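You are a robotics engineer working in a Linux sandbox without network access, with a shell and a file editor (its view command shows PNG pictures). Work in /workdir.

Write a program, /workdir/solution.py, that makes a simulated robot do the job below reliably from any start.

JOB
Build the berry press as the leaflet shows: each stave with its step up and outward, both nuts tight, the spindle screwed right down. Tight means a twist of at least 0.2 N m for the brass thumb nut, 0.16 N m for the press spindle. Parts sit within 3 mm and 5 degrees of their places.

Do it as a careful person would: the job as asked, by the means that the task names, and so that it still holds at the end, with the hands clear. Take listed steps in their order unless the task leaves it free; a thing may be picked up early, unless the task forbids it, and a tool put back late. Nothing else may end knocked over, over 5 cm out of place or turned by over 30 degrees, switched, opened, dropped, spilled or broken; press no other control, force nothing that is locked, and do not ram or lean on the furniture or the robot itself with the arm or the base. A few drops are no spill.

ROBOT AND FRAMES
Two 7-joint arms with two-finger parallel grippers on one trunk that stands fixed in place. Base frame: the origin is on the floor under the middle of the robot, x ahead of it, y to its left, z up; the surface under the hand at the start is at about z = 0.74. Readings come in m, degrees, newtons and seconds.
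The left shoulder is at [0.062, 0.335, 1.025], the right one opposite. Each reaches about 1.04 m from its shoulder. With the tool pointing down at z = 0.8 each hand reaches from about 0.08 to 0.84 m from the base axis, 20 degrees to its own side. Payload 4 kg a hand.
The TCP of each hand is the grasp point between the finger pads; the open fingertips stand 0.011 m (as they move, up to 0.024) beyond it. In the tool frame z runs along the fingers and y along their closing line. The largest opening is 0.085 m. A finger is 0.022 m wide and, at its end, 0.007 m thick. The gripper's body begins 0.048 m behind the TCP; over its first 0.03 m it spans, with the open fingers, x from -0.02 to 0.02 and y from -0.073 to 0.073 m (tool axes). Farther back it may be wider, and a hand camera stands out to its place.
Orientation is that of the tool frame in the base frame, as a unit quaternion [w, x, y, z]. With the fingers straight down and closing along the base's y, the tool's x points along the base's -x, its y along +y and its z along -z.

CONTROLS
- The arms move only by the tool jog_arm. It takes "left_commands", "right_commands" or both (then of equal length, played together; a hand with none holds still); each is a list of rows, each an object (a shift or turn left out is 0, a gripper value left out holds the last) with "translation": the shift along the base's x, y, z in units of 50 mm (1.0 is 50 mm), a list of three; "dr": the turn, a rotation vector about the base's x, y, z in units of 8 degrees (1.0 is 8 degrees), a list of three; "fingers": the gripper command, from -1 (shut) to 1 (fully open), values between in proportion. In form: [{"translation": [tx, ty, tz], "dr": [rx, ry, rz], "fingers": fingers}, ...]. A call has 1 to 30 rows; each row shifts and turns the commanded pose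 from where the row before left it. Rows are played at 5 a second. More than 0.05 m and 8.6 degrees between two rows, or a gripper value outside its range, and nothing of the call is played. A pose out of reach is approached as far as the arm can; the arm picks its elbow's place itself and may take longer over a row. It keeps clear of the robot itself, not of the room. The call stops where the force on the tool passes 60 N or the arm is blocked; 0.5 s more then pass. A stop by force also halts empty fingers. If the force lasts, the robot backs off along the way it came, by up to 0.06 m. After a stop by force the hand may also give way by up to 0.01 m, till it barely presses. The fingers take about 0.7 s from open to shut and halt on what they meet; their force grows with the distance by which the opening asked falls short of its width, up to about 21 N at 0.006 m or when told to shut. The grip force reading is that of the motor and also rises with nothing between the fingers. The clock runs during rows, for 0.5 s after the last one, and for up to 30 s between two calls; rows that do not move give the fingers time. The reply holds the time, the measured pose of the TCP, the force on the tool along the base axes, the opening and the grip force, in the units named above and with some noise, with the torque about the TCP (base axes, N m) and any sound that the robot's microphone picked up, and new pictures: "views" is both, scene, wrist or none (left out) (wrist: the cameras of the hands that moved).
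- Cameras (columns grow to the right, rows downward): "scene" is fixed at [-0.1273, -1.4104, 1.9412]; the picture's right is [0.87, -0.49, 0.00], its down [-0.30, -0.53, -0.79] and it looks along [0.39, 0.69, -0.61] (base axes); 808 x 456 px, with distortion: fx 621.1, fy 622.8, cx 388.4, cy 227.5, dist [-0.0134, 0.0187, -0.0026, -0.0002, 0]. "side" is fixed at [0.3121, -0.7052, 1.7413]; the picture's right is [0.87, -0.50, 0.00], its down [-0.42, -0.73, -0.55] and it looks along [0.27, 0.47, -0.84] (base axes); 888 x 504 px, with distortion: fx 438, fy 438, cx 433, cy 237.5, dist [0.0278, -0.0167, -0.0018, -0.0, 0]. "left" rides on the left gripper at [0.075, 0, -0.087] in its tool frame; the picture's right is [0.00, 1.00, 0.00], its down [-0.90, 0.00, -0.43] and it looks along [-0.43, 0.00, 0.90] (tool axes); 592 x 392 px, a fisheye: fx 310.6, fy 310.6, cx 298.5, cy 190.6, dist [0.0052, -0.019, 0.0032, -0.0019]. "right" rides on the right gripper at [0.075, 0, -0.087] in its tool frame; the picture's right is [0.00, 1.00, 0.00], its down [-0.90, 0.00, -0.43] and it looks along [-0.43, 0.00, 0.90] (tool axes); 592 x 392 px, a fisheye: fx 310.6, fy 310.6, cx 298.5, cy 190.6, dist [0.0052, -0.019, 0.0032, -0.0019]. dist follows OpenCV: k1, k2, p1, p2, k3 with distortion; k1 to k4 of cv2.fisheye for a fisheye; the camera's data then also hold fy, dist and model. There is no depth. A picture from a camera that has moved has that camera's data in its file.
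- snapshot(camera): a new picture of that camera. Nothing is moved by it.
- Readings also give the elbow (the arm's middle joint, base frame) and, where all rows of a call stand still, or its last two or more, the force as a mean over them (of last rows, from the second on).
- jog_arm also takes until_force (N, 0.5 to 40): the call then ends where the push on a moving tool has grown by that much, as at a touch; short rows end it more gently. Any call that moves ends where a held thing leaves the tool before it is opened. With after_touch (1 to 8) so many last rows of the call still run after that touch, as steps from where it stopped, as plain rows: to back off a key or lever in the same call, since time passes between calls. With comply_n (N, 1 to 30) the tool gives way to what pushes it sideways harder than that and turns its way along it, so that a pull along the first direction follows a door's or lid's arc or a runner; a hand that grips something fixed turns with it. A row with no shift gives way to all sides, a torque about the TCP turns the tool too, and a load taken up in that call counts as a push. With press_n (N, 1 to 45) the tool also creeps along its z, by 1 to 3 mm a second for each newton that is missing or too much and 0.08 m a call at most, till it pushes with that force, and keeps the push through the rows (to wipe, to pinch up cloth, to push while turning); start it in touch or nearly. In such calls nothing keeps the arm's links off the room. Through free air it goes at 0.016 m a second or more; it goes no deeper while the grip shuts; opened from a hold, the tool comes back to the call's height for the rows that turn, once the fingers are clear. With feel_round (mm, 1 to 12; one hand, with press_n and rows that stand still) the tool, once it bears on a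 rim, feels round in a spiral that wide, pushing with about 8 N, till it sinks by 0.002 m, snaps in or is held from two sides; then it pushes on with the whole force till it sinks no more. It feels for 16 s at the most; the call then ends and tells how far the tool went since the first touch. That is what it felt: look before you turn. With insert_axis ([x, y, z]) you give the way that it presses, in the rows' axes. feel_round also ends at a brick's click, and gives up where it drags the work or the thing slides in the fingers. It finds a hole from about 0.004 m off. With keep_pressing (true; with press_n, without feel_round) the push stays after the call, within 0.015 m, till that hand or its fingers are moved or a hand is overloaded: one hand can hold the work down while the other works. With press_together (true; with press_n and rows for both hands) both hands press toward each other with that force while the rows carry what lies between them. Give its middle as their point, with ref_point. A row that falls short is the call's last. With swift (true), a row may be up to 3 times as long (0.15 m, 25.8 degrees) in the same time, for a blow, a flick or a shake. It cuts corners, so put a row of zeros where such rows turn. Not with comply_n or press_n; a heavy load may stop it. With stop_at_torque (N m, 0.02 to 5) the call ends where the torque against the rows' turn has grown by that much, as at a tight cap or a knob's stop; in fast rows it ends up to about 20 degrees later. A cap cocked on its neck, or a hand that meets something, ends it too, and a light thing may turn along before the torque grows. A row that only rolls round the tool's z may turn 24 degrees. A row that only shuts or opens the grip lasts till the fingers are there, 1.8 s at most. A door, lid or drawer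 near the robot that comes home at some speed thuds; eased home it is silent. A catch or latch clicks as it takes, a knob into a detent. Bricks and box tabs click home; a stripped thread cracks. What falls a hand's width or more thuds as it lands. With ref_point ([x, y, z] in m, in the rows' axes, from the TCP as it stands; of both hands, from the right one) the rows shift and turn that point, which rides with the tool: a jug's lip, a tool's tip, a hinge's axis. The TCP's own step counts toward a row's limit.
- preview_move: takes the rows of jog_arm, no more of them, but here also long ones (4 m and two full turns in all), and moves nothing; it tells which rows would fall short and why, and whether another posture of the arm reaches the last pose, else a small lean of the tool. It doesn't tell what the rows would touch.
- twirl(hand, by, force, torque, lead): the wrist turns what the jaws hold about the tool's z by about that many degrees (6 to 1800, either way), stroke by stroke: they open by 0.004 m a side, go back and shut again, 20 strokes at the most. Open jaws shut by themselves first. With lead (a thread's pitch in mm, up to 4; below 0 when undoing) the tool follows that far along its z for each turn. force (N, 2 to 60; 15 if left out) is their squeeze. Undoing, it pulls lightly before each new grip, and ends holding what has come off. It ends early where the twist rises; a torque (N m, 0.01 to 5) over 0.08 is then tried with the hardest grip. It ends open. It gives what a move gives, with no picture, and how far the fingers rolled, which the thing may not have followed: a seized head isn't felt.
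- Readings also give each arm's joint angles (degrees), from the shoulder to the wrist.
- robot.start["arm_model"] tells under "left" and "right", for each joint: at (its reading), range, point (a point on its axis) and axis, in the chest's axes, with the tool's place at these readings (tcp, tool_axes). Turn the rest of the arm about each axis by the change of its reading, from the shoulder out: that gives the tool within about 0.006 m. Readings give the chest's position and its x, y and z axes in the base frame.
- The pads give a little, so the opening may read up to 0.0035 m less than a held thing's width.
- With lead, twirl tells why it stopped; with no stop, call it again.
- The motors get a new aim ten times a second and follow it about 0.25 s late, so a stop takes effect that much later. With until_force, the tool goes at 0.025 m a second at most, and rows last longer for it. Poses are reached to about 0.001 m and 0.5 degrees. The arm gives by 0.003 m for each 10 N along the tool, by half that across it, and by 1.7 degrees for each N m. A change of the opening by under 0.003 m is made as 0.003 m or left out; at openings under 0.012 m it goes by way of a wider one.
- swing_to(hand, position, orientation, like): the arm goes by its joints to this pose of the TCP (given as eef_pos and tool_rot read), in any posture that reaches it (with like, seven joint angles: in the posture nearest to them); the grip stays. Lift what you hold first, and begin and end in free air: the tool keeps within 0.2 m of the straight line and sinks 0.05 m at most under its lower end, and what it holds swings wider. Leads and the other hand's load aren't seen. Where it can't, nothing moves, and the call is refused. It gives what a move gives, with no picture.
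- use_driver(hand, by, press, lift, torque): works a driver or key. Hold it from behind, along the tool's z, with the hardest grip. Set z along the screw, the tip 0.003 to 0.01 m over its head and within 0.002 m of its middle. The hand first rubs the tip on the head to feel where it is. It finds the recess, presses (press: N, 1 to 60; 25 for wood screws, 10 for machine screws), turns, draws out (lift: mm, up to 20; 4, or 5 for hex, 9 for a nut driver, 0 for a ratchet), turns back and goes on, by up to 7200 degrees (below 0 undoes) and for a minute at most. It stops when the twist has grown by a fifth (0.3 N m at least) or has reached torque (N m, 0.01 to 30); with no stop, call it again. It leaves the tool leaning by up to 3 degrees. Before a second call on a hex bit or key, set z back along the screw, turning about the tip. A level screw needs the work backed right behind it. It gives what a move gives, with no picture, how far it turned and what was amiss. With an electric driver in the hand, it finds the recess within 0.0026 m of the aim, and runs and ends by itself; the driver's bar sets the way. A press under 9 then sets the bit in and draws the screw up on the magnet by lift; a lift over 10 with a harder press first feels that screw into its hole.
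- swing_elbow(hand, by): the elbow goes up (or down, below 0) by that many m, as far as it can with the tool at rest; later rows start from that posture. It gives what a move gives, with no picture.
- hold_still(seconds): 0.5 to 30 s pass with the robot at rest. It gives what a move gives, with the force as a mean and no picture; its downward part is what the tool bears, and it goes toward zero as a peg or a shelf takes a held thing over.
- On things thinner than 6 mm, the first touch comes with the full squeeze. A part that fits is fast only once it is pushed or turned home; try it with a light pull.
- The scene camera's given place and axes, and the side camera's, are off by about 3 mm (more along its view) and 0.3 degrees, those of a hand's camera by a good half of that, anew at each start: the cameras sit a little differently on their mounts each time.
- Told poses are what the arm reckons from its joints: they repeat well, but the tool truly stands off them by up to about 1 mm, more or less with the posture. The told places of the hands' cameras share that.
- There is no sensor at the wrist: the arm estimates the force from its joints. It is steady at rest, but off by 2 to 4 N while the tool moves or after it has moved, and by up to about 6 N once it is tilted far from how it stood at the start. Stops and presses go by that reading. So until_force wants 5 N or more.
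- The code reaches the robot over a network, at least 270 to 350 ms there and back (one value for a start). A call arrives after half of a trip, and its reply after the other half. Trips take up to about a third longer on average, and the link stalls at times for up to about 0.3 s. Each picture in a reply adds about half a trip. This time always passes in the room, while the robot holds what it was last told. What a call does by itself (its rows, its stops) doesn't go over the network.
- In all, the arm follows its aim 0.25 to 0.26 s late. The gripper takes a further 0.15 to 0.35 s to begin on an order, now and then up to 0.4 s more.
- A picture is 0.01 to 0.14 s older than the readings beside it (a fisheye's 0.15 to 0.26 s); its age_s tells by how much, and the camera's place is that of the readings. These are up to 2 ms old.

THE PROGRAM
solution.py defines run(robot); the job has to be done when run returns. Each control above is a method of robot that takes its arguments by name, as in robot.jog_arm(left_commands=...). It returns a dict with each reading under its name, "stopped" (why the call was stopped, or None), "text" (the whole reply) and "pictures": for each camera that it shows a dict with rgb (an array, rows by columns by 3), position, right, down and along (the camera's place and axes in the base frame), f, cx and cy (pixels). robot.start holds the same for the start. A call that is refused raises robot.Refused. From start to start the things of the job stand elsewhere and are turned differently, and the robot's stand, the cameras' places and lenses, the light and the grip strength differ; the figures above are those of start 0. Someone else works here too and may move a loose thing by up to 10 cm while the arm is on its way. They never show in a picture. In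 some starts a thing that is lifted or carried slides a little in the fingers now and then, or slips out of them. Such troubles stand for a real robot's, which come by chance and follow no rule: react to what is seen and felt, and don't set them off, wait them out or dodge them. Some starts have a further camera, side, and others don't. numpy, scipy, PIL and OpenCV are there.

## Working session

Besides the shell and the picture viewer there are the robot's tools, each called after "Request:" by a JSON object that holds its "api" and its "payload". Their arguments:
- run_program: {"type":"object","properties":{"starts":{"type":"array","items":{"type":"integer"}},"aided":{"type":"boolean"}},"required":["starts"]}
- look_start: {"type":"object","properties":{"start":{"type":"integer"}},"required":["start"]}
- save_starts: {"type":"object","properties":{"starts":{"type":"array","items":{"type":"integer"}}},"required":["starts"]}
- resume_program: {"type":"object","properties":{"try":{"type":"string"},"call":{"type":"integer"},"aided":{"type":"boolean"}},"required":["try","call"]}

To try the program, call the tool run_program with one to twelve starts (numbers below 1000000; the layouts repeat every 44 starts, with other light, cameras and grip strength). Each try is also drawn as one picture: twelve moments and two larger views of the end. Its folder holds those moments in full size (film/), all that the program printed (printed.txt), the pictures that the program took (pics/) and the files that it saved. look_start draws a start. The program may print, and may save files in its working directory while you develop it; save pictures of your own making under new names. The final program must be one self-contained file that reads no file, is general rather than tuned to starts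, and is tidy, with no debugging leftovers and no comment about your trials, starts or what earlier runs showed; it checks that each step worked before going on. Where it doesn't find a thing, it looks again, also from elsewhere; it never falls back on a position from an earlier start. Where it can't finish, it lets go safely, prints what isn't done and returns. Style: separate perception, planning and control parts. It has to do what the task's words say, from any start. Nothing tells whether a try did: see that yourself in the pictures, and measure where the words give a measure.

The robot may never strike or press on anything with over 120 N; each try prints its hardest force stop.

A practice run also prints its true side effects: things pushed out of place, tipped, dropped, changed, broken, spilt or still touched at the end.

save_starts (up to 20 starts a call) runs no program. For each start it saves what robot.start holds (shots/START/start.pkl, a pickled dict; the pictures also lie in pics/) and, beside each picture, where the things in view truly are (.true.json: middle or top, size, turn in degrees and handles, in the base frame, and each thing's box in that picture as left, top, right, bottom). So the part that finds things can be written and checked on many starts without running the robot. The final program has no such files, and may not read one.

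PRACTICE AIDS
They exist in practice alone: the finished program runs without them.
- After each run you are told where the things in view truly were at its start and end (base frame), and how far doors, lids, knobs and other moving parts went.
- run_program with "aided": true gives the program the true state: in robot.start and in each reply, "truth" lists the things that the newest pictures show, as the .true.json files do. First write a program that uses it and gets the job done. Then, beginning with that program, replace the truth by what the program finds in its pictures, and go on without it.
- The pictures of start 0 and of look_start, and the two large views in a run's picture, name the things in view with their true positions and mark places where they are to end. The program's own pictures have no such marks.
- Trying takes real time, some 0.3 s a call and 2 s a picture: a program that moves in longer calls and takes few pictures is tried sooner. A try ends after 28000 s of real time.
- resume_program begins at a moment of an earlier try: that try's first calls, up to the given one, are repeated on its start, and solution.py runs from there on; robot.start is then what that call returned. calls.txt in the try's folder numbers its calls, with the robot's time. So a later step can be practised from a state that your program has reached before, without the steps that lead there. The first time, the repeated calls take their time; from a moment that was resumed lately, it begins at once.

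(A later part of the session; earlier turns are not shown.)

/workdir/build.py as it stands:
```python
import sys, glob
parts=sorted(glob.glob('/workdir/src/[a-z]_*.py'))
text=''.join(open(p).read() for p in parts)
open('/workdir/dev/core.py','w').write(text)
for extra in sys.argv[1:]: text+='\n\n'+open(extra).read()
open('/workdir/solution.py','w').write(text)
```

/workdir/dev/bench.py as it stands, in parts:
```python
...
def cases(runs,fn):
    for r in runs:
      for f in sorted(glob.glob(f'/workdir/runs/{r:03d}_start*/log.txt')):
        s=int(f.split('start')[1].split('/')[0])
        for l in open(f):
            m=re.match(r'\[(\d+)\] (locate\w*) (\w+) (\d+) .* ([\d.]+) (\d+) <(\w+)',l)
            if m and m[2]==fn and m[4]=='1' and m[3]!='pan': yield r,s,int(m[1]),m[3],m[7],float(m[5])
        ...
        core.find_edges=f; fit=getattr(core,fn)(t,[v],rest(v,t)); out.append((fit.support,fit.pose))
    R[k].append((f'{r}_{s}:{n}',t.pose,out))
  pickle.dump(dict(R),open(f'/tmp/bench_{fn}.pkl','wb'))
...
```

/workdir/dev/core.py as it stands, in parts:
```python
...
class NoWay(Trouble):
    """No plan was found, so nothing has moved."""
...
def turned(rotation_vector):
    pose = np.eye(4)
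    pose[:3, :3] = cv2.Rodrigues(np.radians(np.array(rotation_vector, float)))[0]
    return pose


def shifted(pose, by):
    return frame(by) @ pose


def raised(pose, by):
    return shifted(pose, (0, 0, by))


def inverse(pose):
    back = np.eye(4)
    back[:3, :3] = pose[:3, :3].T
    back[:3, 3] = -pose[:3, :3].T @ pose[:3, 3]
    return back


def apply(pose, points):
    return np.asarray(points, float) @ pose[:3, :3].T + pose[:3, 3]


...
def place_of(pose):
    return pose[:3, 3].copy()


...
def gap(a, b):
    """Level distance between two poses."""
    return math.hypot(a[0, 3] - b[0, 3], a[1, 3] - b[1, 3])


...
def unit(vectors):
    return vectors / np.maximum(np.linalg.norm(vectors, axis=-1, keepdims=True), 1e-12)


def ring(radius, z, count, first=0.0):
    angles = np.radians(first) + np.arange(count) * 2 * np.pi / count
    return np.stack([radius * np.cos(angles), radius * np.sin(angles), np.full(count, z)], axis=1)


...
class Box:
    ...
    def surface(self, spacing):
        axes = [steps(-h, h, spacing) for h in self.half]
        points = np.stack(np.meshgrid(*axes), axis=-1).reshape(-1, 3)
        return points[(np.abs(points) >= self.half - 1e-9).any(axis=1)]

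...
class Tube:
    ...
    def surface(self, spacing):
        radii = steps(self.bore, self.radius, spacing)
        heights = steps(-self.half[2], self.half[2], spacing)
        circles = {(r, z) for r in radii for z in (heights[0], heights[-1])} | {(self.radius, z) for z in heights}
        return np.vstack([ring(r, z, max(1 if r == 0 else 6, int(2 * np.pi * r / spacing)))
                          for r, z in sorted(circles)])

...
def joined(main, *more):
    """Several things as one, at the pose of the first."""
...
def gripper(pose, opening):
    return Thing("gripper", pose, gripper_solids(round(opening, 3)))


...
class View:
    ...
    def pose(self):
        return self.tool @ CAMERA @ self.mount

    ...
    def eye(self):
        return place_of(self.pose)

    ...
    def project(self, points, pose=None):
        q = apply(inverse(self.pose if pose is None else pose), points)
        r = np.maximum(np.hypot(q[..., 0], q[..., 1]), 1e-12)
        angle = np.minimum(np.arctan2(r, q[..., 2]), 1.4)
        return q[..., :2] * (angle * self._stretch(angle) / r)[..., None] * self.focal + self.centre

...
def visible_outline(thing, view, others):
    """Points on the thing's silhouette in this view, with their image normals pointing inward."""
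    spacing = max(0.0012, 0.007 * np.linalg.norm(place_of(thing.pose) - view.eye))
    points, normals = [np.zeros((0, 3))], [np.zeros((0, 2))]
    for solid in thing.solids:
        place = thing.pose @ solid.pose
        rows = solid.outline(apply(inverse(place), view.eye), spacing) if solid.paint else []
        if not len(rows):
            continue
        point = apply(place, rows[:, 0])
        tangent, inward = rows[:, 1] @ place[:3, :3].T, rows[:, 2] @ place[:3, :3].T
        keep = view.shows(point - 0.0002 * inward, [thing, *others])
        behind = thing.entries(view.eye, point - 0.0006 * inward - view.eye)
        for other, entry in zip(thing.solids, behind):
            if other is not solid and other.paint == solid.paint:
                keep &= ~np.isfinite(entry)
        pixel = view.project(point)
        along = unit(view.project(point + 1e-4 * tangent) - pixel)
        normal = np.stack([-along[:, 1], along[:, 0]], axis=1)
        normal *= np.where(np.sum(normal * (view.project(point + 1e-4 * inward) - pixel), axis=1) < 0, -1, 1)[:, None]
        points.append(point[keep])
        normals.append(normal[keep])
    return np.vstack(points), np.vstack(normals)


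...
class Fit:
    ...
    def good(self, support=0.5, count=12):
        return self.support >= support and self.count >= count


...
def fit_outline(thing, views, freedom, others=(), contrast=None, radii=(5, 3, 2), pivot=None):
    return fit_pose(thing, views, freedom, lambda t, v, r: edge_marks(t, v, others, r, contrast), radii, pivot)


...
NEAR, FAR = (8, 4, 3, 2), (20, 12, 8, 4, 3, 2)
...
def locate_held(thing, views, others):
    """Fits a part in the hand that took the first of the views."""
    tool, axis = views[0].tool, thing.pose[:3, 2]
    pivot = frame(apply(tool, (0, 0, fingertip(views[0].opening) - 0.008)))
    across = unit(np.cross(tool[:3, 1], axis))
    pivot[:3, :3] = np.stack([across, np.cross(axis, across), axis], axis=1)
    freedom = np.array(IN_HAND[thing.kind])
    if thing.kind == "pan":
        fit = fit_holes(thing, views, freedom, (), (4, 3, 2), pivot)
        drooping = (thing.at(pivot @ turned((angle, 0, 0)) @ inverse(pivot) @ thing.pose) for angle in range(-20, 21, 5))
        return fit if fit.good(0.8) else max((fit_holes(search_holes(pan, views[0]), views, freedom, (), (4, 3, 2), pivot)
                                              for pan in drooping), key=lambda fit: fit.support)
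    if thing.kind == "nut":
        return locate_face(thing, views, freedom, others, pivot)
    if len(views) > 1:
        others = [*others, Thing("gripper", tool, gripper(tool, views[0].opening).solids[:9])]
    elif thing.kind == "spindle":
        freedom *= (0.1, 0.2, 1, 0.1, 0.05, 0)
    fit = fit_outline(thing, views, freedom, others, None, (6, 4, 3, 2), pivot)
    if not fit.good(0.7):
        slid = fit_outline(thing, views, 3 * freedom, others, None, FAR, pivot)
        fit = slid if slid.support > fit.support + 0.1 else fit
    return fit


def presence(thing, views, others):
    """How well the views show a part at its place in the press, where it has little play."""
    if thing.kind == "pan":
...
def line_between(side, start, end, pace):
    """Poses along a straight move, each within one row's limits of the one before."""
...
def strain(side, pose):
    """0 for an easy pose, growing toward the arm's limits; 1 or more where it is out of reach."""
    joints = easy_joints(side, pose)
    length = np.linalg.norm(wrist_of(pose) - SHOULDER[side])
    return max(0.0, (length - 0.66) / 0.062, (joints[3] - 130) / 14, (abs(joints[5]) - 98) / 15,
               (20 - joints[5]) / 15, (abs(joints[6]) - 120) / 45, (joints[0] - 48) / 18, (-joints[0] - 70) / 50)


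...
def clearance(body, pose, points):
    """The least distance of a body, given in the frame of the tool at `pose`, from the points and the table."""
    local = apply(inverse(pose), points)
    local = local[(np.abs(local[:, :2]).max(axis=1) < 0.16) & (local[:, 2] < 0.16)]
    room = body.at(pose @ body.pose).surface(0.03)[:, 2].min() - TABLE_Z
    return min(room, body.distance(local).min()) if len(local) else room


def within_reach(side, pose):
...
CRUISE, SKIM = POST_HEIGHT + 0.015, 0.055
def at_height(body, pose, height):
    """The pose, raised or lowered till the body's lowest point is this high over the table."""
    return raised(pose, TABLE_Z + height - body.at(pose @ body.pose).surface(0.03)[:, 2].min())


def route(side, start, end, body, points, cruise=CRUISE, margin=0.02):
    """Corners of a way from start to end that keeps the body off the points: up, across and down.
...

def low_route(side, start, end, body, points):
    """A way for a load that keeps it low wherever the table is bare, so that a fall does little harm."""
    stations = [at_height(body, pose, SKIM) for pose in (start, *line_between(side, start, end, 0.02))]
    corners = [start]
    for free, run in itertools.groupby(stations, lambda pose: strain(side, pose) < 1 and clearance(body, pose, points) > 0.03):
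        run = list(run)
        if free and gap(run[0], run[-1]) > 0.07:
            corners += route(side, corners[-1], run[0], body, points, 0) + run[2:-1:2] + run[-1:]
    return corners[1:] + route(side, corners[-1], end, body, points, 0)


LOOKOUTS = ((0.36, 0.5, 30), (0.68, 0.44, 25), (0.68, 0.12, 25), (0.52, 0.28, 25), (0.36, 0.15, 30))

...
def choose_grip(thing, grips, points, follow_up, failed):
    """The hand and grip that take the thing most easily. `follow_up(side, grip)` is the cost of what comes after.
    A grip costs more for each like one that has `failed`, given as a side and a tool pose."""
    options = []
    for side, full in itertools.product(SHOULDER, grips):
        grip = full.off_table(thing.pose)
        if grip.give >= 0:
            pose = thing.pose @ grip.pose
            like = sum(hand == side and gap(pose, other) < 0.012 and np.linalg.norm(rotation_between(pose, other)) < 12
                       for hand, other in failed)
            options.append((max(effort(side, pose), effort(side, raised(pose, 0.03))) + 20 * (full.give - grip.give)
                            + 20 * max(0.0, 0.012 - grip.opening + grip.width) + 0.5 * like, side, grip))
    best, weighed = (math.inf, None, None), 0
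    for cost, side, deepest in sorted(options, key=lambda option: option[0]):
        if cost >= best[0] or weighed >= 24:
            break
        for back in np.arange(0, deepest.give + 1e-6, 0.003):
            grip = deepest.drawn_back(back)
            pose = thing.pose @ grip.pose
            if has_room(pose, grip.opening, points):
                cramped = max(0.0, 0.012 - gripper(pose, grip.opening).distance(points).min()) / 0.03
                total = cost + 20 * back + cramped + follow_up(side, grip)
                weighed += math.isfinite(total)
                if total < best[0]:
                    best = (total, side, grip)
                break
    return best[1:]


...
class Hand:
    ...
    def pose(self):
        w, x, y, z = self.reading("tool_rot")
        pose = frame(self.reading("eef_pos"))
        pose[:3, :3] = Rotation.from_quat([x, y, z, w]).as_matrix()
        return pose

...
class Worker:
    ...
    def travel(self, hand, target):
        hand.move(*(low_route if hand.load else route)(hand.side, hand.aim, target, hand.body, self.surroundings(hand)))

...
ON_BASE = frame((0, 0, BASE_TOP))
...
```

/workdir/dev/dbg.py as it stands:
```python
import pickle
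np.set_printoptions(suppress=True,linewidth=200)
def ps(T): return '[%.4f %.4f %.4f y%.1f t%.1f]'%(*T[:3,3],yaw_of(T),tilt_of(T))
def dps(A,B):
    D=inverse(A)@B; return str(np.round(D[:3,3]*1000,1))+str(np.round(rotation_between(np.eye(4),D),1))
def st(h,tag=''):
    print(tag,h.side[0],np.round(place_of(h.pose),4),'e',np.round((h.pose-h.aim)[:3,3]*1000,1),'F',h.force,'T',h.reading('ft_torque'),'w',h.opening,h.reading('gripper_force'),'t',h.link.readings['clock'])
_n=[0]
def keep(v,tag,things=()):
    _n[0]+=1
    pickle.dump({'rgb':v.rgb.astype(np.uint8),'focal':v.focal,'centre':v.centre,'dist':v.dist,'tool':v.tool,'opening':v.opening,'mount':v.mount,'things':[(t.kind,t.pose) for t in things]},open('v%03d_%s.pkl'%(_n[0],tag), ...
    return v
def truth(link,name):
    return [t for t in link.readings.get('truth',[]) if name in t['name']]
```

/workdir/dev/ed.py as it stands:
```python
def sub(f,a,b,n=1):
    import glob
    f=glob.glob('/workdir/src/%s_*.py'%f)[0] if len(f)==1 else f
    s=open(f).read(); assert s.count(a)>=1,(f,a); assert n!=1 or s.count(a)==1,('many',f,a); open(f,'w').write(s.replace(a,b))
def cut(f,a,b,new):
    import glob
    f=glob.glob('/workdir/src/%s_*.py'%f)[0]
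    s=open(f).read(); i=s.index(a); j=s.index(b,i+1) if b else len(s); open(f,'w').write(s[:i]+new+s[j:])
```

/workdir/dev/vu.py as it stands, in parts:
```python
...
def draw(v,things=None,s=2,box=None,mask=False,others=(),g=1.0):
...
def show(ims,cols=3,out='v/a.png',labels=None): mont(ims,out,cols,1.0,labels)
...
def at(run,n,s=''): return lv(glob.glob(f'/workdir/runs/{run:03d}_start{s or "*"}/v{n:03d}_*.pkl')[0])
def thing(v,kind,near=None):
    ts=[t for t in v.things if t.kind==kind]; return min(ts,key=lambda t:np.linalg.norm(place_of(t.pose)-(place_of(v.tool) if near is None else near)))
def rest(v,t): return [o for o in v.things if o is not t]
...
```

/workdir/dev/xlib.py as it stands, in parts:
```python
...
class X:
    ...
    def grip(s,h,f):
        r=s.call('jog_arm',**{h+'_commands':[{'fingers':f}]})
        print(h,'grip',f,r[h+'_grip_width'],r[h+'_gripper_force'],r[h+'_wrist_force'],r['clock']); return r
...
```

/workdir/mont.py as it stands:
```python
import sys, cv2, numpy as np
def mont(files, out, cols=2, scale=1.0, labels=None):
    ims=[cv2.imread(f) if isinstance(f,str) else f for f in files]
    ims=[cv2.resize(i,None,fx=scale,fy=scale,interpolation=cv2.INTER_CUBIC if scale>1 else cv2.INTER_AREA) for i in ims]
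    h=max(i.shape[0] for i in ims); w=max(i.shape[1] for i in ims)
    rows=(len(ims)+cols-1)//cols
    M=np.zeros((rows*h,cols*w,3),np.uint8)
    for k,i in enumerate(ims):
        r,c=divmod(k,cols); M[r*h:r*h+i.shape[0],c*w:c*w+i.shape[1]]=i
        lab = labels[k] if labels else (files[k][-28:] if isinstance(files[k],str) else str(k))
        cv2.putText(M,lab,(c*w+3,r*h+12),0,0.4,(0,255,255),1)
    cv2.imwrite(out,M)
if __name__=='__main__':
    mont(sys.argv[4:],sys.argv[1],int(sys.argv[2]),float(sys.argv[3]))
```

```bash
cd /workdir/dev; cat > /tmp/e1.py <<'E'
from ed import *
cut('e','def low_route(','LOOKOUTS = ','''def low_route(side, stops, body, points):
    """A way along these stops that keeps low wherever the table is bare."""
    stations = [at_height(body, pose, SKIM) for a, b in zip(stops, stops[1:]) for pose in (a, *line_between(side, a, b, 0.02))]
    corners = [stops[0]]
    for free, run in itertools.groupby(stations, lambda pose: strain(side, pose) < 1 and clearance(body, pose, points) > 0.03):
        run = list(run)
        if free and gap(run[0], run[-1]) > 0.07:
            corners += route(side, corners[-1], run[0], body, points, 0) + run[2:-1:2] + run[-1:]
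    return corners[1:] + route(side, corners[-1], stops[-1], body, points, 0)


def load_route(side, start, end, body, points):
    """A way for a load. It keeps low, so that a fall does little harm, and goes round what would take it far up."""
    detours = sorted((shifted(end, offset) for offset in ring(0.18, 0, 12)), key=lambda pose: gap(start, pose))
    ways = []
    for stops in ([start, end], *([start, detour, end] for detour in detours)):
        with contextlib.suppress(NoWay):
            way = low_route(side, stops, body, points)
            ways.append((max(pose[2, 3] for pose in way) + 0.002 * len(ways), way))
            if ways[-1][0] < max(start[2, 3], end[2, 3]) + 0.11:
                break
    if not ways:
        raise NoWay("there is no free way for the load")
    return min(ways, key=lambda pair: pair[0])[1]


''')
sub('g','(low_route if hand.load else route)','(load_route if hand.load else route)')
E
PYTHONPATH=$PYTHONPATH:. python3 /tmp/e1.py; cd ..; python3 build.py; cd dev; cat > t6.py <<'E'
from vu import *
import time
for r,s,n,side in ((59,1,169,'left'),(59,13,129,'left'),(59,21,126,'left'),(59,16,153,'right'),(58,4,143,'left')):
    v=at(r,n,s); pan=[t for t in v.things if t.kind=='pan'][-1]; oth=rest(v,pan); pts=np.vstack([t.surface() for t in oth])
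    load=pan.at(inverse(v.tool)@pan.pose); body=joined(gripper(np.eye(4),v.opening),load)
    base=thing(v,'base'); end=raised(base.pose@ON_BASE@inverse(load.pose),0.028); t0=time.time()
    try: w=load_route(side,v.tool,end,body,pts); print(s,' '.join('(%.2f %.2f %.2f)'%tuple(place_of(p)) for p in w).replace('0.','.'),'%.1fs'%(time.time()-t0))
    except Trouble as e: print(s,e)
E
python3 t6.py; cd ..; grep -v TRUTH runs/059_start19/log.txt | grep -B7 -A4 -E "no free way|all the way" | grep -v "saved\|== step" | cut -c1-175
```

```text
1 there is no free way for the load
13 there is no free way for the load
21 (.56 .49 .83) (.55 .45 .83) (.55 .41 .83) (.55 .41 .89) (.54 .29 .89) (.54 .29 .83) (.53 .25 .83) (.53 .21 .83) (.53 .21 .99) (.48 .00 .99) (.48 .00 .83) 7.3s
16 (.59 .19 .83) (.59 .17 .84) (.60 .16 .84) (.60 .15 .85) (.61 .13 .85) (.61 .12 .85) (.62 .11 .86) (.62 .09 .86) (.63 .08 .86) (.59 .06 .97) (.48 -.02 .97) (.48 -.02 .83) 8.9s
4 there is no free way for the load
[260] opening 0.0073
[263] locate_held stave 1 [0.  0.7 0.1][ 0.5 -0.1  0. ] 0.89 119 <measure_load
[263] locate pan 1 [-0.3 -0.4  0. ][0.  0.  0.3] 1.00 58 <measure
[270] touch [ -0.  -0. -13.] False went -12.8 [0.5158 -0.0223 0.7805 y-35.6 t0.4] [ 0.5 -1.9  0.2]
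[271] touch [ -0.   -0.  -14.5] True went -4.2 [0.5156 -0.0226 0.7763 y-35.6 t0.4] [-0.4 -1.6  1. ]
[272] touch [ -0.   -0.  -10.3] True went 0.0 [0.5158 -0.0226 0.7763 y-35.6 t0.4] [-0.2 -1.9  0.2]
[273] touch [ -0.   -0.  -10.3] True went 0.0 [0.5157 -0.0225 0.7763 y-35.6 t0.4] [ 0.7 -2.9  0.7]
[273] TROUBLE the stave 4 does not go all the way down < run persist go fit_stave bottom_out
[274] touch [0. 0. 0.] False went -0.2 [0.2393 0.5012 1.0799 y45.1 t179.9] [ 0.9 -0.8  1.2]
[275] touch [  0.   0. 120.] False went 120.2 [0.5155 -0.0228 0.8965 y-35.6 t0.4] [ 0.8 -1.  -1.4]
[277] locate_held stave 1 [ 0.   0.6 -0.4][ 1.   0.1 -0. ] 0.90 117 <measure_load
[279] touch [ -0.  -0. -70.] True went -55.2 [0.5361 -0.2695 0.7440 y-90.0 t0.2] [ 0.5 -1.7  0.3]
--
[700] locate_held post 1 [1.4 0.7 0.1][-0.2 -0.7  0. ] 0.78 166 <measure_load
[702] locate_held post 1 [ 5.7 11.7  1.6][ 7.7 -3.7 -0. ] 0.84 209 <measure_load
[702] locate base 1 [-0.2 -1.2  0. ][ 0.   0.  -0.3] 0.93 271 <line_up
[708] touch [ -0.  -0. -15.] False went -14.3 [0.4806 -0.0960 0.9206 y60.7 t0.2] [-2.3  2.1  1.3]
[709] touch [  -0.    -0.  -158.6] True went -50.0 [0.4806 -0.0941 0.8706 y60.8 t0.3] [-1.3  3.7 -0.4]
[710] touch [  -0.    -0.  -108.6] True went -1.0 [0.4802 -0.0942 0.8696 y60.8 t0.6] [-1.7  4.6  0.4]
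[711] touch [  -0.    -0.  -107.6] True went -1.7 [0.4797 -0.0958 0.8679 y60.7 t0.1] [-2.3  4.  -1.1]
[711] TROUBLE the post 1 does not go all the way down < persist go fit_post insert bottom_out
[712] touch [0. 0. 0.] False went 0.0 [0.2400 -0.4997 1.0801 y-45.0 t179.7] [ 1.3 -1.7 -0.2]
[713] touch [  0.   0. 100.] False went 100.1 [0.4808 -0.0975 0.9682 y60.8 t0.2] [ 1.   0.  -2.1]
[715] locate_held post 1 [ 1.3 -1.3  0. ][-0.3 -0.6 -0. ] 0.84 206 <measure_load
[717] touch [ -0.  -0. -70.] True went -45.3 [0.4736 0.3394 0.7546 y89.8 t0.4] [ 1.1 -0.6 -0.5]
--
[849] touch [0. 0. 0.] False went 0.0 [0.4970 0.1588 0.9700 y14.0 t0.5] [ 0.5  1.6 -1.2]
[874] survey  MISSING ['post 2']
[874] hunt post 10 [0.4926 0.2038 0.7529 y26.5 t69.4] mid [0.511 0.149 0.775] 6s
[885] hunt post 13 [0.4921 0.2035 0.7527 y17.1 t69.7] mid [0.51  0.148 0.774] 20s
[886] plan_move post [0.4921 0.2035 0.7527 y17.1 t69.7] -> left [0.4940 0.2130 0.7400 y-30.0 t0.0]
[887] TROUBLE there is no free way for the hand < set_aside take reach_for travel route
[888] touch [0. 0. 0.] False went 0.0 [0.4027 0.0929 0.9102 y-34.5 t156.0] [ 1.2  1.  -1.1]
[890] touch [0. 0. 0.] False went 0.1 [0.2401 -0.4996 1.0796 y-44.9 t179.6] [ 0.5 -1.5  0. ]
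[913] survey  MISSING ['post 2']
[913] hunt post 10 [0.4921 0.2038 0.7534 y-170.3 t69.7] mid [0.51  0.148 0.775] 12s
[924] hunt post 13 [0.4921 0.2037 0.7528 y41.6 t69.6] mid [0.51  0.149 0.775] 11s
[925] plan_move post [0.4921 0.2037 0.7528 y41.6 t69.6] -> left [0.4940 0.2130 0.7400 y60.0 t0.0]
[926] TROUBLE there is no free way for the hand < set_aside take reach_for travel route
[927] touch [0. 0. 0.] False went 0.0 [0.4018 0.0926 0.9104 y-34.7 t156.2] [1.  0.  0.8]
[929] touch [0. 0. 0.] False went 0.0 [0.2402 -0.5001 1.0805 y-45.3 t179.7] [ 1.7 -2.1  0.2]
[953] survey  MISSING ['post 2']
[953] hunt post 10 [0.4922 0.2033 0.7519 y-148.9 t69.6] mid [0.51  0.148 0.773] 14s
```

```bash
cd /workdir/dev; cat > t6.py <<'E'
from vu import *
ims=[]
for r,s,n,k in ((59,19,700,'post'),(59,19,702,'post'),(59,19,715,'post'),(59,19,263,'stave'),(59,19,277,'stave')):
    v=at(r,n,s); t=[t for t in v.things if t.kind==k][-1]; f=locate_held(t,[v],rest(v,t)); ims.append(draw(v,[t.at(f.pose)],2,box=(200,110,400,350),others=rest(v,t)))
    print(n,v.opening,ps(inverse(v.tool)@t.pose))
    for dz in (0,0.004,0.008,0.012,0.016):
        f=locate_held(t.at(raised(t.pose,-dz)),[v],rest(v,t)); print('  ',dz,dps(t.pose,f.pose),'%.2f'%f.support,f.count)
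show(ims,5)
E
python3 t6.py; grep -v TRUTH ../runs/059_start19/log.txt | grep -A3 "grip post 1" | head -8 | cut -c1-150
```

```text
700 0.0275 [-0.0344 0.0000 0.1076 y-118.5 t160.0]
   0 [1.4 0.7 0.1][-0.2 -0.7  0. ] 0.78 166
   0.004 [ 1.6  1.  -4. ][ 0.1 -0.8 -0. ] 0.76 169
   0.008 [ 1.6  1.1 -8. ][ 0.2 -0.9  0. ] 0.81 173
   0.012 [  1.7   1.3 -12. ][ 0.3 -0.8  0. ] 0.81 178
   0.016 [  1.8   1.5 -16. ][ 0.4 -0.9  0. ] 0.82 182
702 0.0275 [-0.0356 -0.0008 0.1071 y-118.3 t159.8]
   0 [ 5.7 11.7  1.6][ 7.7 -3.7 -0. ] 0.84 209
   0.004 [ 6.  12.4 -3. ][ 7.8 -3.7 -0. ] 0.83 206
   0.008 [ 3.1  2.3 -7.8][ 1.3 -1.9 -0. ] 0.34 173
   0.012 [  4.1   3.  -11.7][ 1.6 -2.5 -0. ] 0.37 179
   0.016 [  2.3   1.9 -15.9][ 1.1 -1.3 -0. ] 0.39 179
715 0.0275 [-0.0472 0.0001 0.1012 y-116.9 t151.3]
   0 [ 1.3 -1.3  0. ][-0.3 -0.6 -0. ] 0.84 206
   0.004 [ 1.6 -1.5 -4. ][-0.4 -0.8  0. ] 0.85 204
   0.008 [ 1.5 -1.4 -8. ][-0.3 -0.7 -0. ] 0.84 204
   0.012 [  1.4  -1.3 -12. ][-0.3 -0.7 -0. ] 0.86 199
   0.016 [  2.1  -1.7 -16. ][-0.5 -1.1 -0. ] 0.84 198
263 0.0067 [-0.0000 0.0025 0.1022 y90.0 t180.0]
   0 [0.  0.7 0.1][ 0.5 -0.1  0. ] 0.89 119
   0.004 [ 0.  -0.5 -3.4][ 0.1 -0.1 -0. ] 0.94 117
   0.008 [-0.   1.6 -8.1][0.9 0.  0.1] 0.79 122
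   0.012 [  0.1   0.3 -12.1][ 0.2 -0.1  0.1] 0.83 124
   0.016 [  0.1  -0.1 -16. ][-0.1 -0.1  0. ] 0.86 128
277 0.0067 [0.0007 0.0025 0.1021 y90.0 t179.5]
   0 [ 0.   0.6 -0.4][ 1.   0.1 -0. ] 0.90 117
   0.004 [-0.1 -1.  -4.9][-0.4  0.1 -0. ] 0.94 120
   0.008 [-0.1 -1.8 -7.5][-0.   0.2 -0. ] 0.97 117
   0.012 [ -0.   -3.3 -11.8][-1.5  0.2 -0. ] 0.97 122
   0.016 [  0.   -4.7 -15.7][-2.5  0.1  0. ] 0.94 124
[638] grip post 1 left [0.4679 0.4256 0.8519 y-31.5 t160.0] lean20
[639] opening 0.0275
[641] locate_held post 1 [-0.4 -0.  -0.4][-0.1 -0.3 -0. ] 0.92 165 <measure_load
[642] DROP post 1 [0.4731 0.3119 0.7958 y-7.4 t0.3] None
--
[697] grip post 1 left [0.4701 0.3366 0.8521 y-33.9 t159.9] lean20
[698] opening 0.0275
[700] locate_held post 1 [1.4 0.7 0.1][-0.2 -0.7  0. ] 0.78 166 <measure_load
```

View /workdir/v/a.png

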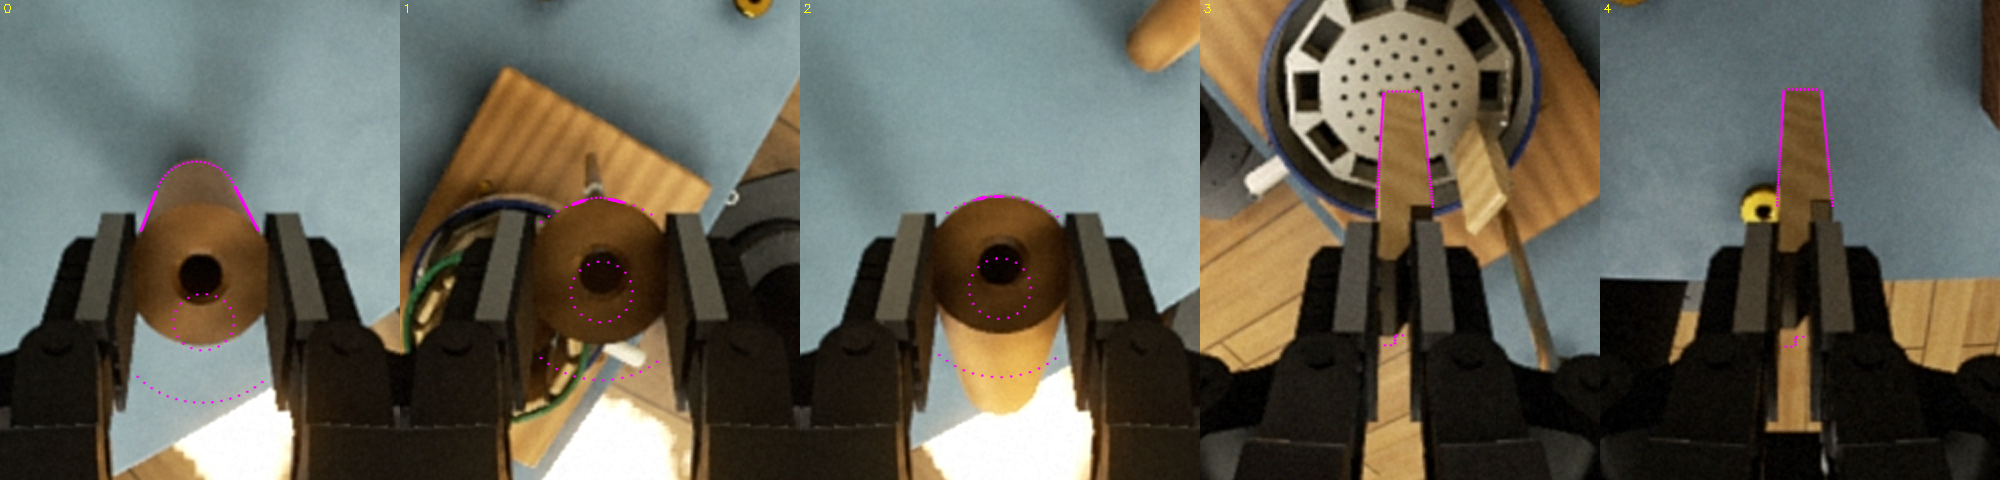

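```bash
cd /workdir; cp dev/core.py /tmp/core_old.py; sed -n '/^class Box/,/^def joined/p' src/a_geometry.py | grep -n "def outline" -A22 | head -70
```

```text
26:    def outline(self, eye, spacing):
27-        """Points on the silhouette, its direction there, and the way into the solid."""
28-        rows = []
29-        axes = np.eye(3)
30-        for face, side in itertools.permutations(range(3), 2):
31-            along = 3 - face - side
32-            for sign in (-1, 1):
33-                if abs(eye[face]) <= self.half[face] or sign * eye[side] > self.half[side]:
34-                    continue
35-                corner = axes[face] * self.half[face] * np.sign(eye[face]) + axes[side] * self.half[side] * sign
36-                reach = self.half[along] - min(0.0015, 0.4 * self.half[along])
37-                rows += [(corner + axes[along] * t, axes[along], -sign * axes[side])
38-                         for t in steps(-reach, reach, spacing)]
39-        return np.array(rows).reshape(-1, 3, 3)
40-
41-
42-class Tube:
43-    """A cylinder along the z of `pose`, hollow if it has a bore (a radius)."""
44-
45-    def __init__(self, radius, zs, paint=None, bore=0.0, pose=np.eye(4)):
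46-        self.radius, self.bore, self.paint = radius, bore, paint
47-        self.half = np.array([radius, radius, abs(zs[1] - zs[0]) / 2])
48-        self.pose = pose @ frame((0, 0, (zs[0] + zs[1]) / 2))
--
73:    def outline(self, eye, spacing):
74-        rows = []
75-        level = math.hypot(eye[0], eye[1])
76-        for z in (-self.half[2], self.half[2]):
77-            cap_seen = eye[2] * np.sign(z) > self.half[2]
78-            for radius, sense in ((self.radius, 1), (self.bore, -1)):
79-                if radius == 0 or (sense < 0 and not cap_seen):
80-                    continue
81-                for out in ring(1.0, 0.0, max(16, int(2 * np.pi * radius / spacing))):
82-                    wall_seen = sense * (out @ eye - radius) > 0
83-                    point, tangent = radius * out + z * UP, np.array([-out[1], out[0], 0.0])
84-                    if cap_seen and (not wall_seen or (sense < 0 and self.bore < 0.01)):
85-                        rows.append((point, tangent, -sense * out))
86-                    elif wall_seen and not cap_seen:
87-                        rows.append((point, tangent, -np.sign(z) * UP))
88-        if level > self.radius:
89-            spread = math.degrees(math.acos(self.radius / level))
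90-            for out in (heading(bearing(eye) + spread), heading(bearing(eye) - spread)):
91-                rows += [(self.radius * out + z * UP, UP, -out)
92-                         for z in 0.85 * steps(-self.half[2], self.half[2], spacing)]
93-        return np.array(rows).reshape(-1, 3, 3)
94-
95-
```

```bash
cd /workdir/dev; cat > /tmp/e1.py <<'E'
from ed import *
sub('c','''        along = unit(view.project(point + 1e-4 * tangent) - pixel)
        normal = np.stack([-along[:, 1], along[:, 0]], axis=1)
        normal *= np.where(np.sum(normal * (view.project(point + 1e-4 * inward) - pixel), axis=1) < 0, -1, 1)[:, None]
        points.append(point[keep])
        normals.append(normal[keep])
''','''        along = view.project(point + 0.1 * spacing * tangent) - pixel
        normal = unit(np.stack([-along[:, 1], along[:, 0]], axis=1))
        normal *= np.where(np.sum(normal * (view.project(point + 1e-4 * inward) - pixel), axis=1) < 0, -1, 1)[:, None]
        counts = np.diff(np.cumsum(keep * np.minimum(2, 5 * np.linalg.norm(along, axis=1))).round(), prepend=0).astype(int)
        points.append(point.repeat(counts, axis=0))
        normals.append(normal.repeat(counts, axis=0))
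''')
sub('c','''    """Points on the thing's silhouette in this view, with their image normals pointing inward."""''',
'''    """Points on the thing's silhouette, about one for every two pixels of it, with their image normals pointing inward."""''')
sub('d','''    fit = fit_outline(thing, views, freedom, others, None, (6, 4, 3, 2), pivot)
    if not fit.good(0.7):
        slid = fit_outline(thing, views, 3 * freedom, others, None, FAR, pivot)
        fit = slid if slid.support > fit.support + 0.1 else fit
    return fit
''','''    fit = fit_outline(thing, views, freedom, others, None, (6, 4, 3, 2), pivot)
    if fit.good(0.7):
        return fit
    guesses = (pivot @ turned((0, swing, 0)) @ inverse(pivot) @ raised(thing.pose, -slide)
               for swing in range(-30, 31, 10) for slide in (0, 0.005, 0.01, 0.016))
    slid = max((fit_outline(thing.at(guess), views, 2 * freedom, others, None, (10, 6, 4, 3, 2), pivot) for guess in guesses),
               key=lambda fit: fit.count * (fit.support - 0.5))
    return slid if slid.good(max(0.6, fit.support + 0.15), fit.count / 2) else fit
''')
sub('e','''                            + 20 * max(0.0, 0.012 - grip.opening + grip.width) + 0.5 * like, side, grip))''',
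'''                            + 20 * max(0.0, 0.012 - grip.opening + grip.width) + 0.5 * like
                            + 0.7 * (strain(side, within_reach(side, raised(pose, 0.2))) > 1.05), side, grip))''')
E
PYTHONPATH=$PYTHONPATH:. python3 /tmp/e1.py; cd ..; python3 build.py; cd dev; cat > bench2.py <<'E'
from bench import *
import importlib.util
sp=importlib.util.spec_from_file_location('co','/tmp/core_old.py'); co=importlib.util.module_from_spec(sp); sp.loader.exec_module(co)
fn=sys.argv[1]; R=collections.defaultdict(list); seen=collections.Counter()
for r,s,n,k,by,sup in cases([int(a) for a in sys.argv[2:]],fn):
    seen[(s,k)]+=1
    if k in('stave','base') and seen[(s,k)]%4 and sup>0.5: continue
    try: v=at(r,n,s)
    except IndexError: continue
    t=thing(v,k,apply(v.tool,(0,0,0.05))) if fn=='locate' else [t for t in v.things if t.kind==k][-1]
    R[k].append((f'{r}_{s}:{n}',t.pose,[getattr(m,fn)(t,[v],rest(v,t)) for m in (co,core)]))
for k,L in R.items():
    S=np.array([[o.support for o in x[2]] for x in L]); D=np.array([1000*np.linalg.norm(place_of(x[2][1].pose)-place_of(x[2][0].pose)) for x in L])
    print(k,len(L),'med',np.round(np.median(S,0),2),'p10',np.round(np.percentile(S,10,0),2),'count',np.median([[o.count for o in x[2]] for x in L],0),'dmed %.2f d90 %.2f'%(np.median(D),np.percentile(D,90)))
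    for x,sv_,d in zip(L,S,D):
        if sv_[1]<0.45 or d>2.5: print('    ',x[0],np.round(sv_,2),*[dps(x[1],o.pose).replace('  ',' ').replace('  ',' ') for o in x[2]])
E
python3 bench2.py locate 56 59 > /tmp/b1 & python3 bench2.py locate_held 56 59 > /tmp/b2; wait; cut -c1-130 /tmp/b1; echo HELD; cut -c1-130 /tmp/b2
```

```text
beam 48 med [0.81 0.82] p10 [0.69 0.69] count [360.5 370.5] dmed 0.04 d90 0.15
     56_20:47 [0.27 0.3 ] [0. 3.3 0. ][ 0. 0. -0.2] [0. 3.3 0. ][ 0. 0. -0.2]
     59_16:57 [0.35 0.39] [0. 0.8 0. ][ 0. 0. -0.7] [0. 0.8 0. ][ 0. 0. -0.7]
stave 45 med [0.92 0.9 ] p10 [0.67 0.74] count [130. 109.] dmed 0.09 d90 0.43
     56_22:727 [0.42 0.44] [-0.2 0. 4.7][-0. -0.5 0. ] [-0.5 0. 9. ][-0. -0.3 0. ]
hoop 16 med [0.81 0.8 ] p10 [0.57 0.56] count [285. 301.] dmed 0.02 d90 0.18
stamp 16 med [0.73 0.7 ] p10 [0.64 0.65] count [161.5 171. ] dmed 0.23 d90 1.53
post 42 med [0.9 0.8] p10 [0.8  0.74] count [206. 178.] dmed 0.12 d90 0.39
base 25 med [0.86 0.84] p10 [0.78 0.76] count [250. 249.] dmed 0.07 d90 0.37
nut 38 med [0.99 1.  ] p10 [0.42 0.4 ] count [88. 96.] dmed 0.01 d90 0.16
     56_10:954 [0. 0.] [-0.1 0.2 0. ][ 0. 0. -0.] [-0.1 0.3 0. ][ 0. 0. -0.]
     59_18:818 [0.4  0.35] [-0.2 1.2 0.2][ 3.8 0.9 -2.6] [-0.1 1. 0.2][ 2.6 0.6 -1.8]
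     59_18:899 [0.31 0.3 ] [ 1.1 -1.2 -0.7][0.2 0. 0.2] [ 1. -0.7 -0.7][1.8 0.4 2. ]
     59_18:945 [0.42 0.33] [ 0.2 0.4 -0.2][ 0.1 -0. -0. ] [-0.2 0.9 -1.2][ 0.4 -0.3 -0.3]
     59_3:739 [0.43 0.42] [ 0.3 0.7 -0.2][ 1.8 -0. 2.7] [-4.1 4.2 2.9][ 0. -0. 0.]
spindle 11 med [0.74 0.74] p10 [0.64 0.63] count [180. 185.] dmed 0.22 d90 1.40
     59_17:1068 [0.54 0.67] [0.2 1.1 3.4][ 1.9 0. -0.1] [ 0.2 -1.6 3.3][-0.5 0. 0. ]
HELD
beam 94 med [0.97 0.96] p10 [0.92 0.91] count [180. 266.] dmed 0.04 d90 0.13
stave 73 med [0.9  0.88] p10 [0.82 0.76] count [117.  73.] dmed 0.16 d90 0.68
     56_10:438 [0.87 0.85] [ 1.6 0.3 -4.8][-1.6 -1.3 0. ] [ 1.9 3.7 -15.6][ 1.2 -1.4 0. ]
     56_6:484 [0.89 0.74] [-0.1 -3.3 -0. ][-2.3 0.1 -0. ] [-0.2 0.6 0.2][0.6 0.2 0. ]
     59_18:493 [0.5  0.87] [-0.1 -0.2 0.8][ 0.3 0.3 -0. ] [ 0.1 -8.7 19.3][-11. 0.1 0. ]
hoop 32 med [0.91 0.91] p10 [0.8  0.82] count [248.  308.5] dmed 0.10 d90 0.20
stamp 31 med [0.88 0.89] p10 [0.77 0.75] count [160. 172.] dmed 0.07 d90 0.64
     59_14:412 [0.74 0.75] [ 0.6 0.3 -0.5][ 0.1 -0.5 0. ] [-2.7 0.1 -3.9][ 0.3 1.7 -0. ]
post 93 med [0.88 0.77] p10 [0.78 0.65] count [170. 132.] dmed 0.31 d90 0.78
     56_10:819 [0.7  0.82] [ 0.5 1. -0. ][ 0.6 -0.9 0. ] [ 0.8 1.2 -17.4][ 0.6 -0.8 0. ]
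     56_10:821 [0.7  0.75] [ 0.3 0.4 -0. ][ 0.5 -0.1 -0. ] [ -1.3 0.7 -17.1][ 0.7 1.6 -0. ]
     56_10:831 [0.73 0.82] [ 1.5 -1.4 0.1][-0.7 -0.6 -0. ] [ 0.8 -1.4 -17.2][-0.4 0.4 -0.1]
     56_27:67 [0.72 0.87] [-0.8 -0.3 -0.6][-0. 0.5 0. ] [-1. 0.2 -4.2][-1.2 -1.5 -0. ]
     59_19:702 [0.84 0.35] [ 5.7 11.7 1.6][ 7.7 -3.7 -0. ] [0.3 1.1 0. ][ 0.6 0.1 -0. ]
     59_19:715 [0.84 0.65] [ 1.3 -1.3 0. ][-0.3 -0.6 -0. ] [25.5 45.5 -4.6][ 22.6 -13.1 0. ]
     59_19:844 [0.67 0.65] [-1.7 1.3 -0.1][ 0.8 0.5 -0. ] [ -2.9 2.1 -16.4][1.4 1.6 0. ]
nut 71 med [0.74 0.76] p10 [0.4  0.37] count [65. 91.] dmed 0.08 d90 0.20
     59_18:954 [0.32 0.37] [-0.3 -0.1 -0. ][ 0. -0. -0.] [-1. -0.7 -0. ][ 0. -0. -0.]
     59_18:956 [0.29 0.28] [ 0.3 -0.5 -0. ][-0. 0. -0.] [ 0.4 -0.6 -0. ][-0. 0. -0.]
     59_18:965 [0.29 0.29] [ 0.4 -0.6 -0.1][ 0. -0. 0.] [ 0.3 -0.6 -0. ][ 0. -0. 0.]
     59_18:999 [0.27 0.24] [ 0.2 -0.9 -0.1][-0. -0. 0.] [ 0.2 -0.9 -0. ][-0. -0. 0.]
     59_18:1025 [0.24 0.26] [ 0.2 -0.8 -0. ][-0. -0. -0.] [ 0.2 -0.9 0. ][-0. -0. -0.]
     59_18:1029 [0.25 0.24] [-0.9 -0.1 0. ][ 0. 0. -0.] [-1. -0.2 0. ][ 0. 0. -0.]
     59_3:721 [0.4  0.36] [0.5 0.6 0.1][ 0. -0. 0.] [0.6 1. 0.1][ 0. -0. 0.]
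     59_3:723 [0.43 0.39] [-0.9 -1.7 -0.6][-0. 0. 0.] [-1. -2.4 -0.7][-0. 0. 0.]
     59_3:747 [0.41 0.43] [ 0.5 -0.6 0.1][0. 0. 0.] [ 0.6 -0.8 0.1][0. 0. 0.]
     59_3:749 [0.33 0.34] [ 0.2 -0.2 0. ][0. 0. 0.] [ 0.2 -0.1 0. ][0. 0. 0.]
spindle 22 med [0.68 0.72] p10 [0.56 0.57] count [121.5 193. ] dmed 0.09 d90 14.90
     56_10:1105 [0.55 0.89] [ 0.2 -0.8 0.2][-0.2 0. 0. ] [28.3 0.2 8.7][ 0. -20. -0.]
     56_20:705 [0.57 0.64] [ 0.5 -0.2 0. ][-0.2 -0.1 -0. ] [25. 0.1 7.7][ 0. -19.7 -0. ]
     59_19:1261 [0.67 0.91] [-0. -0.1 -0.2][-0. -0. 0.] [16.3 0.1 -1.8][ 0. -20. -0.]
```

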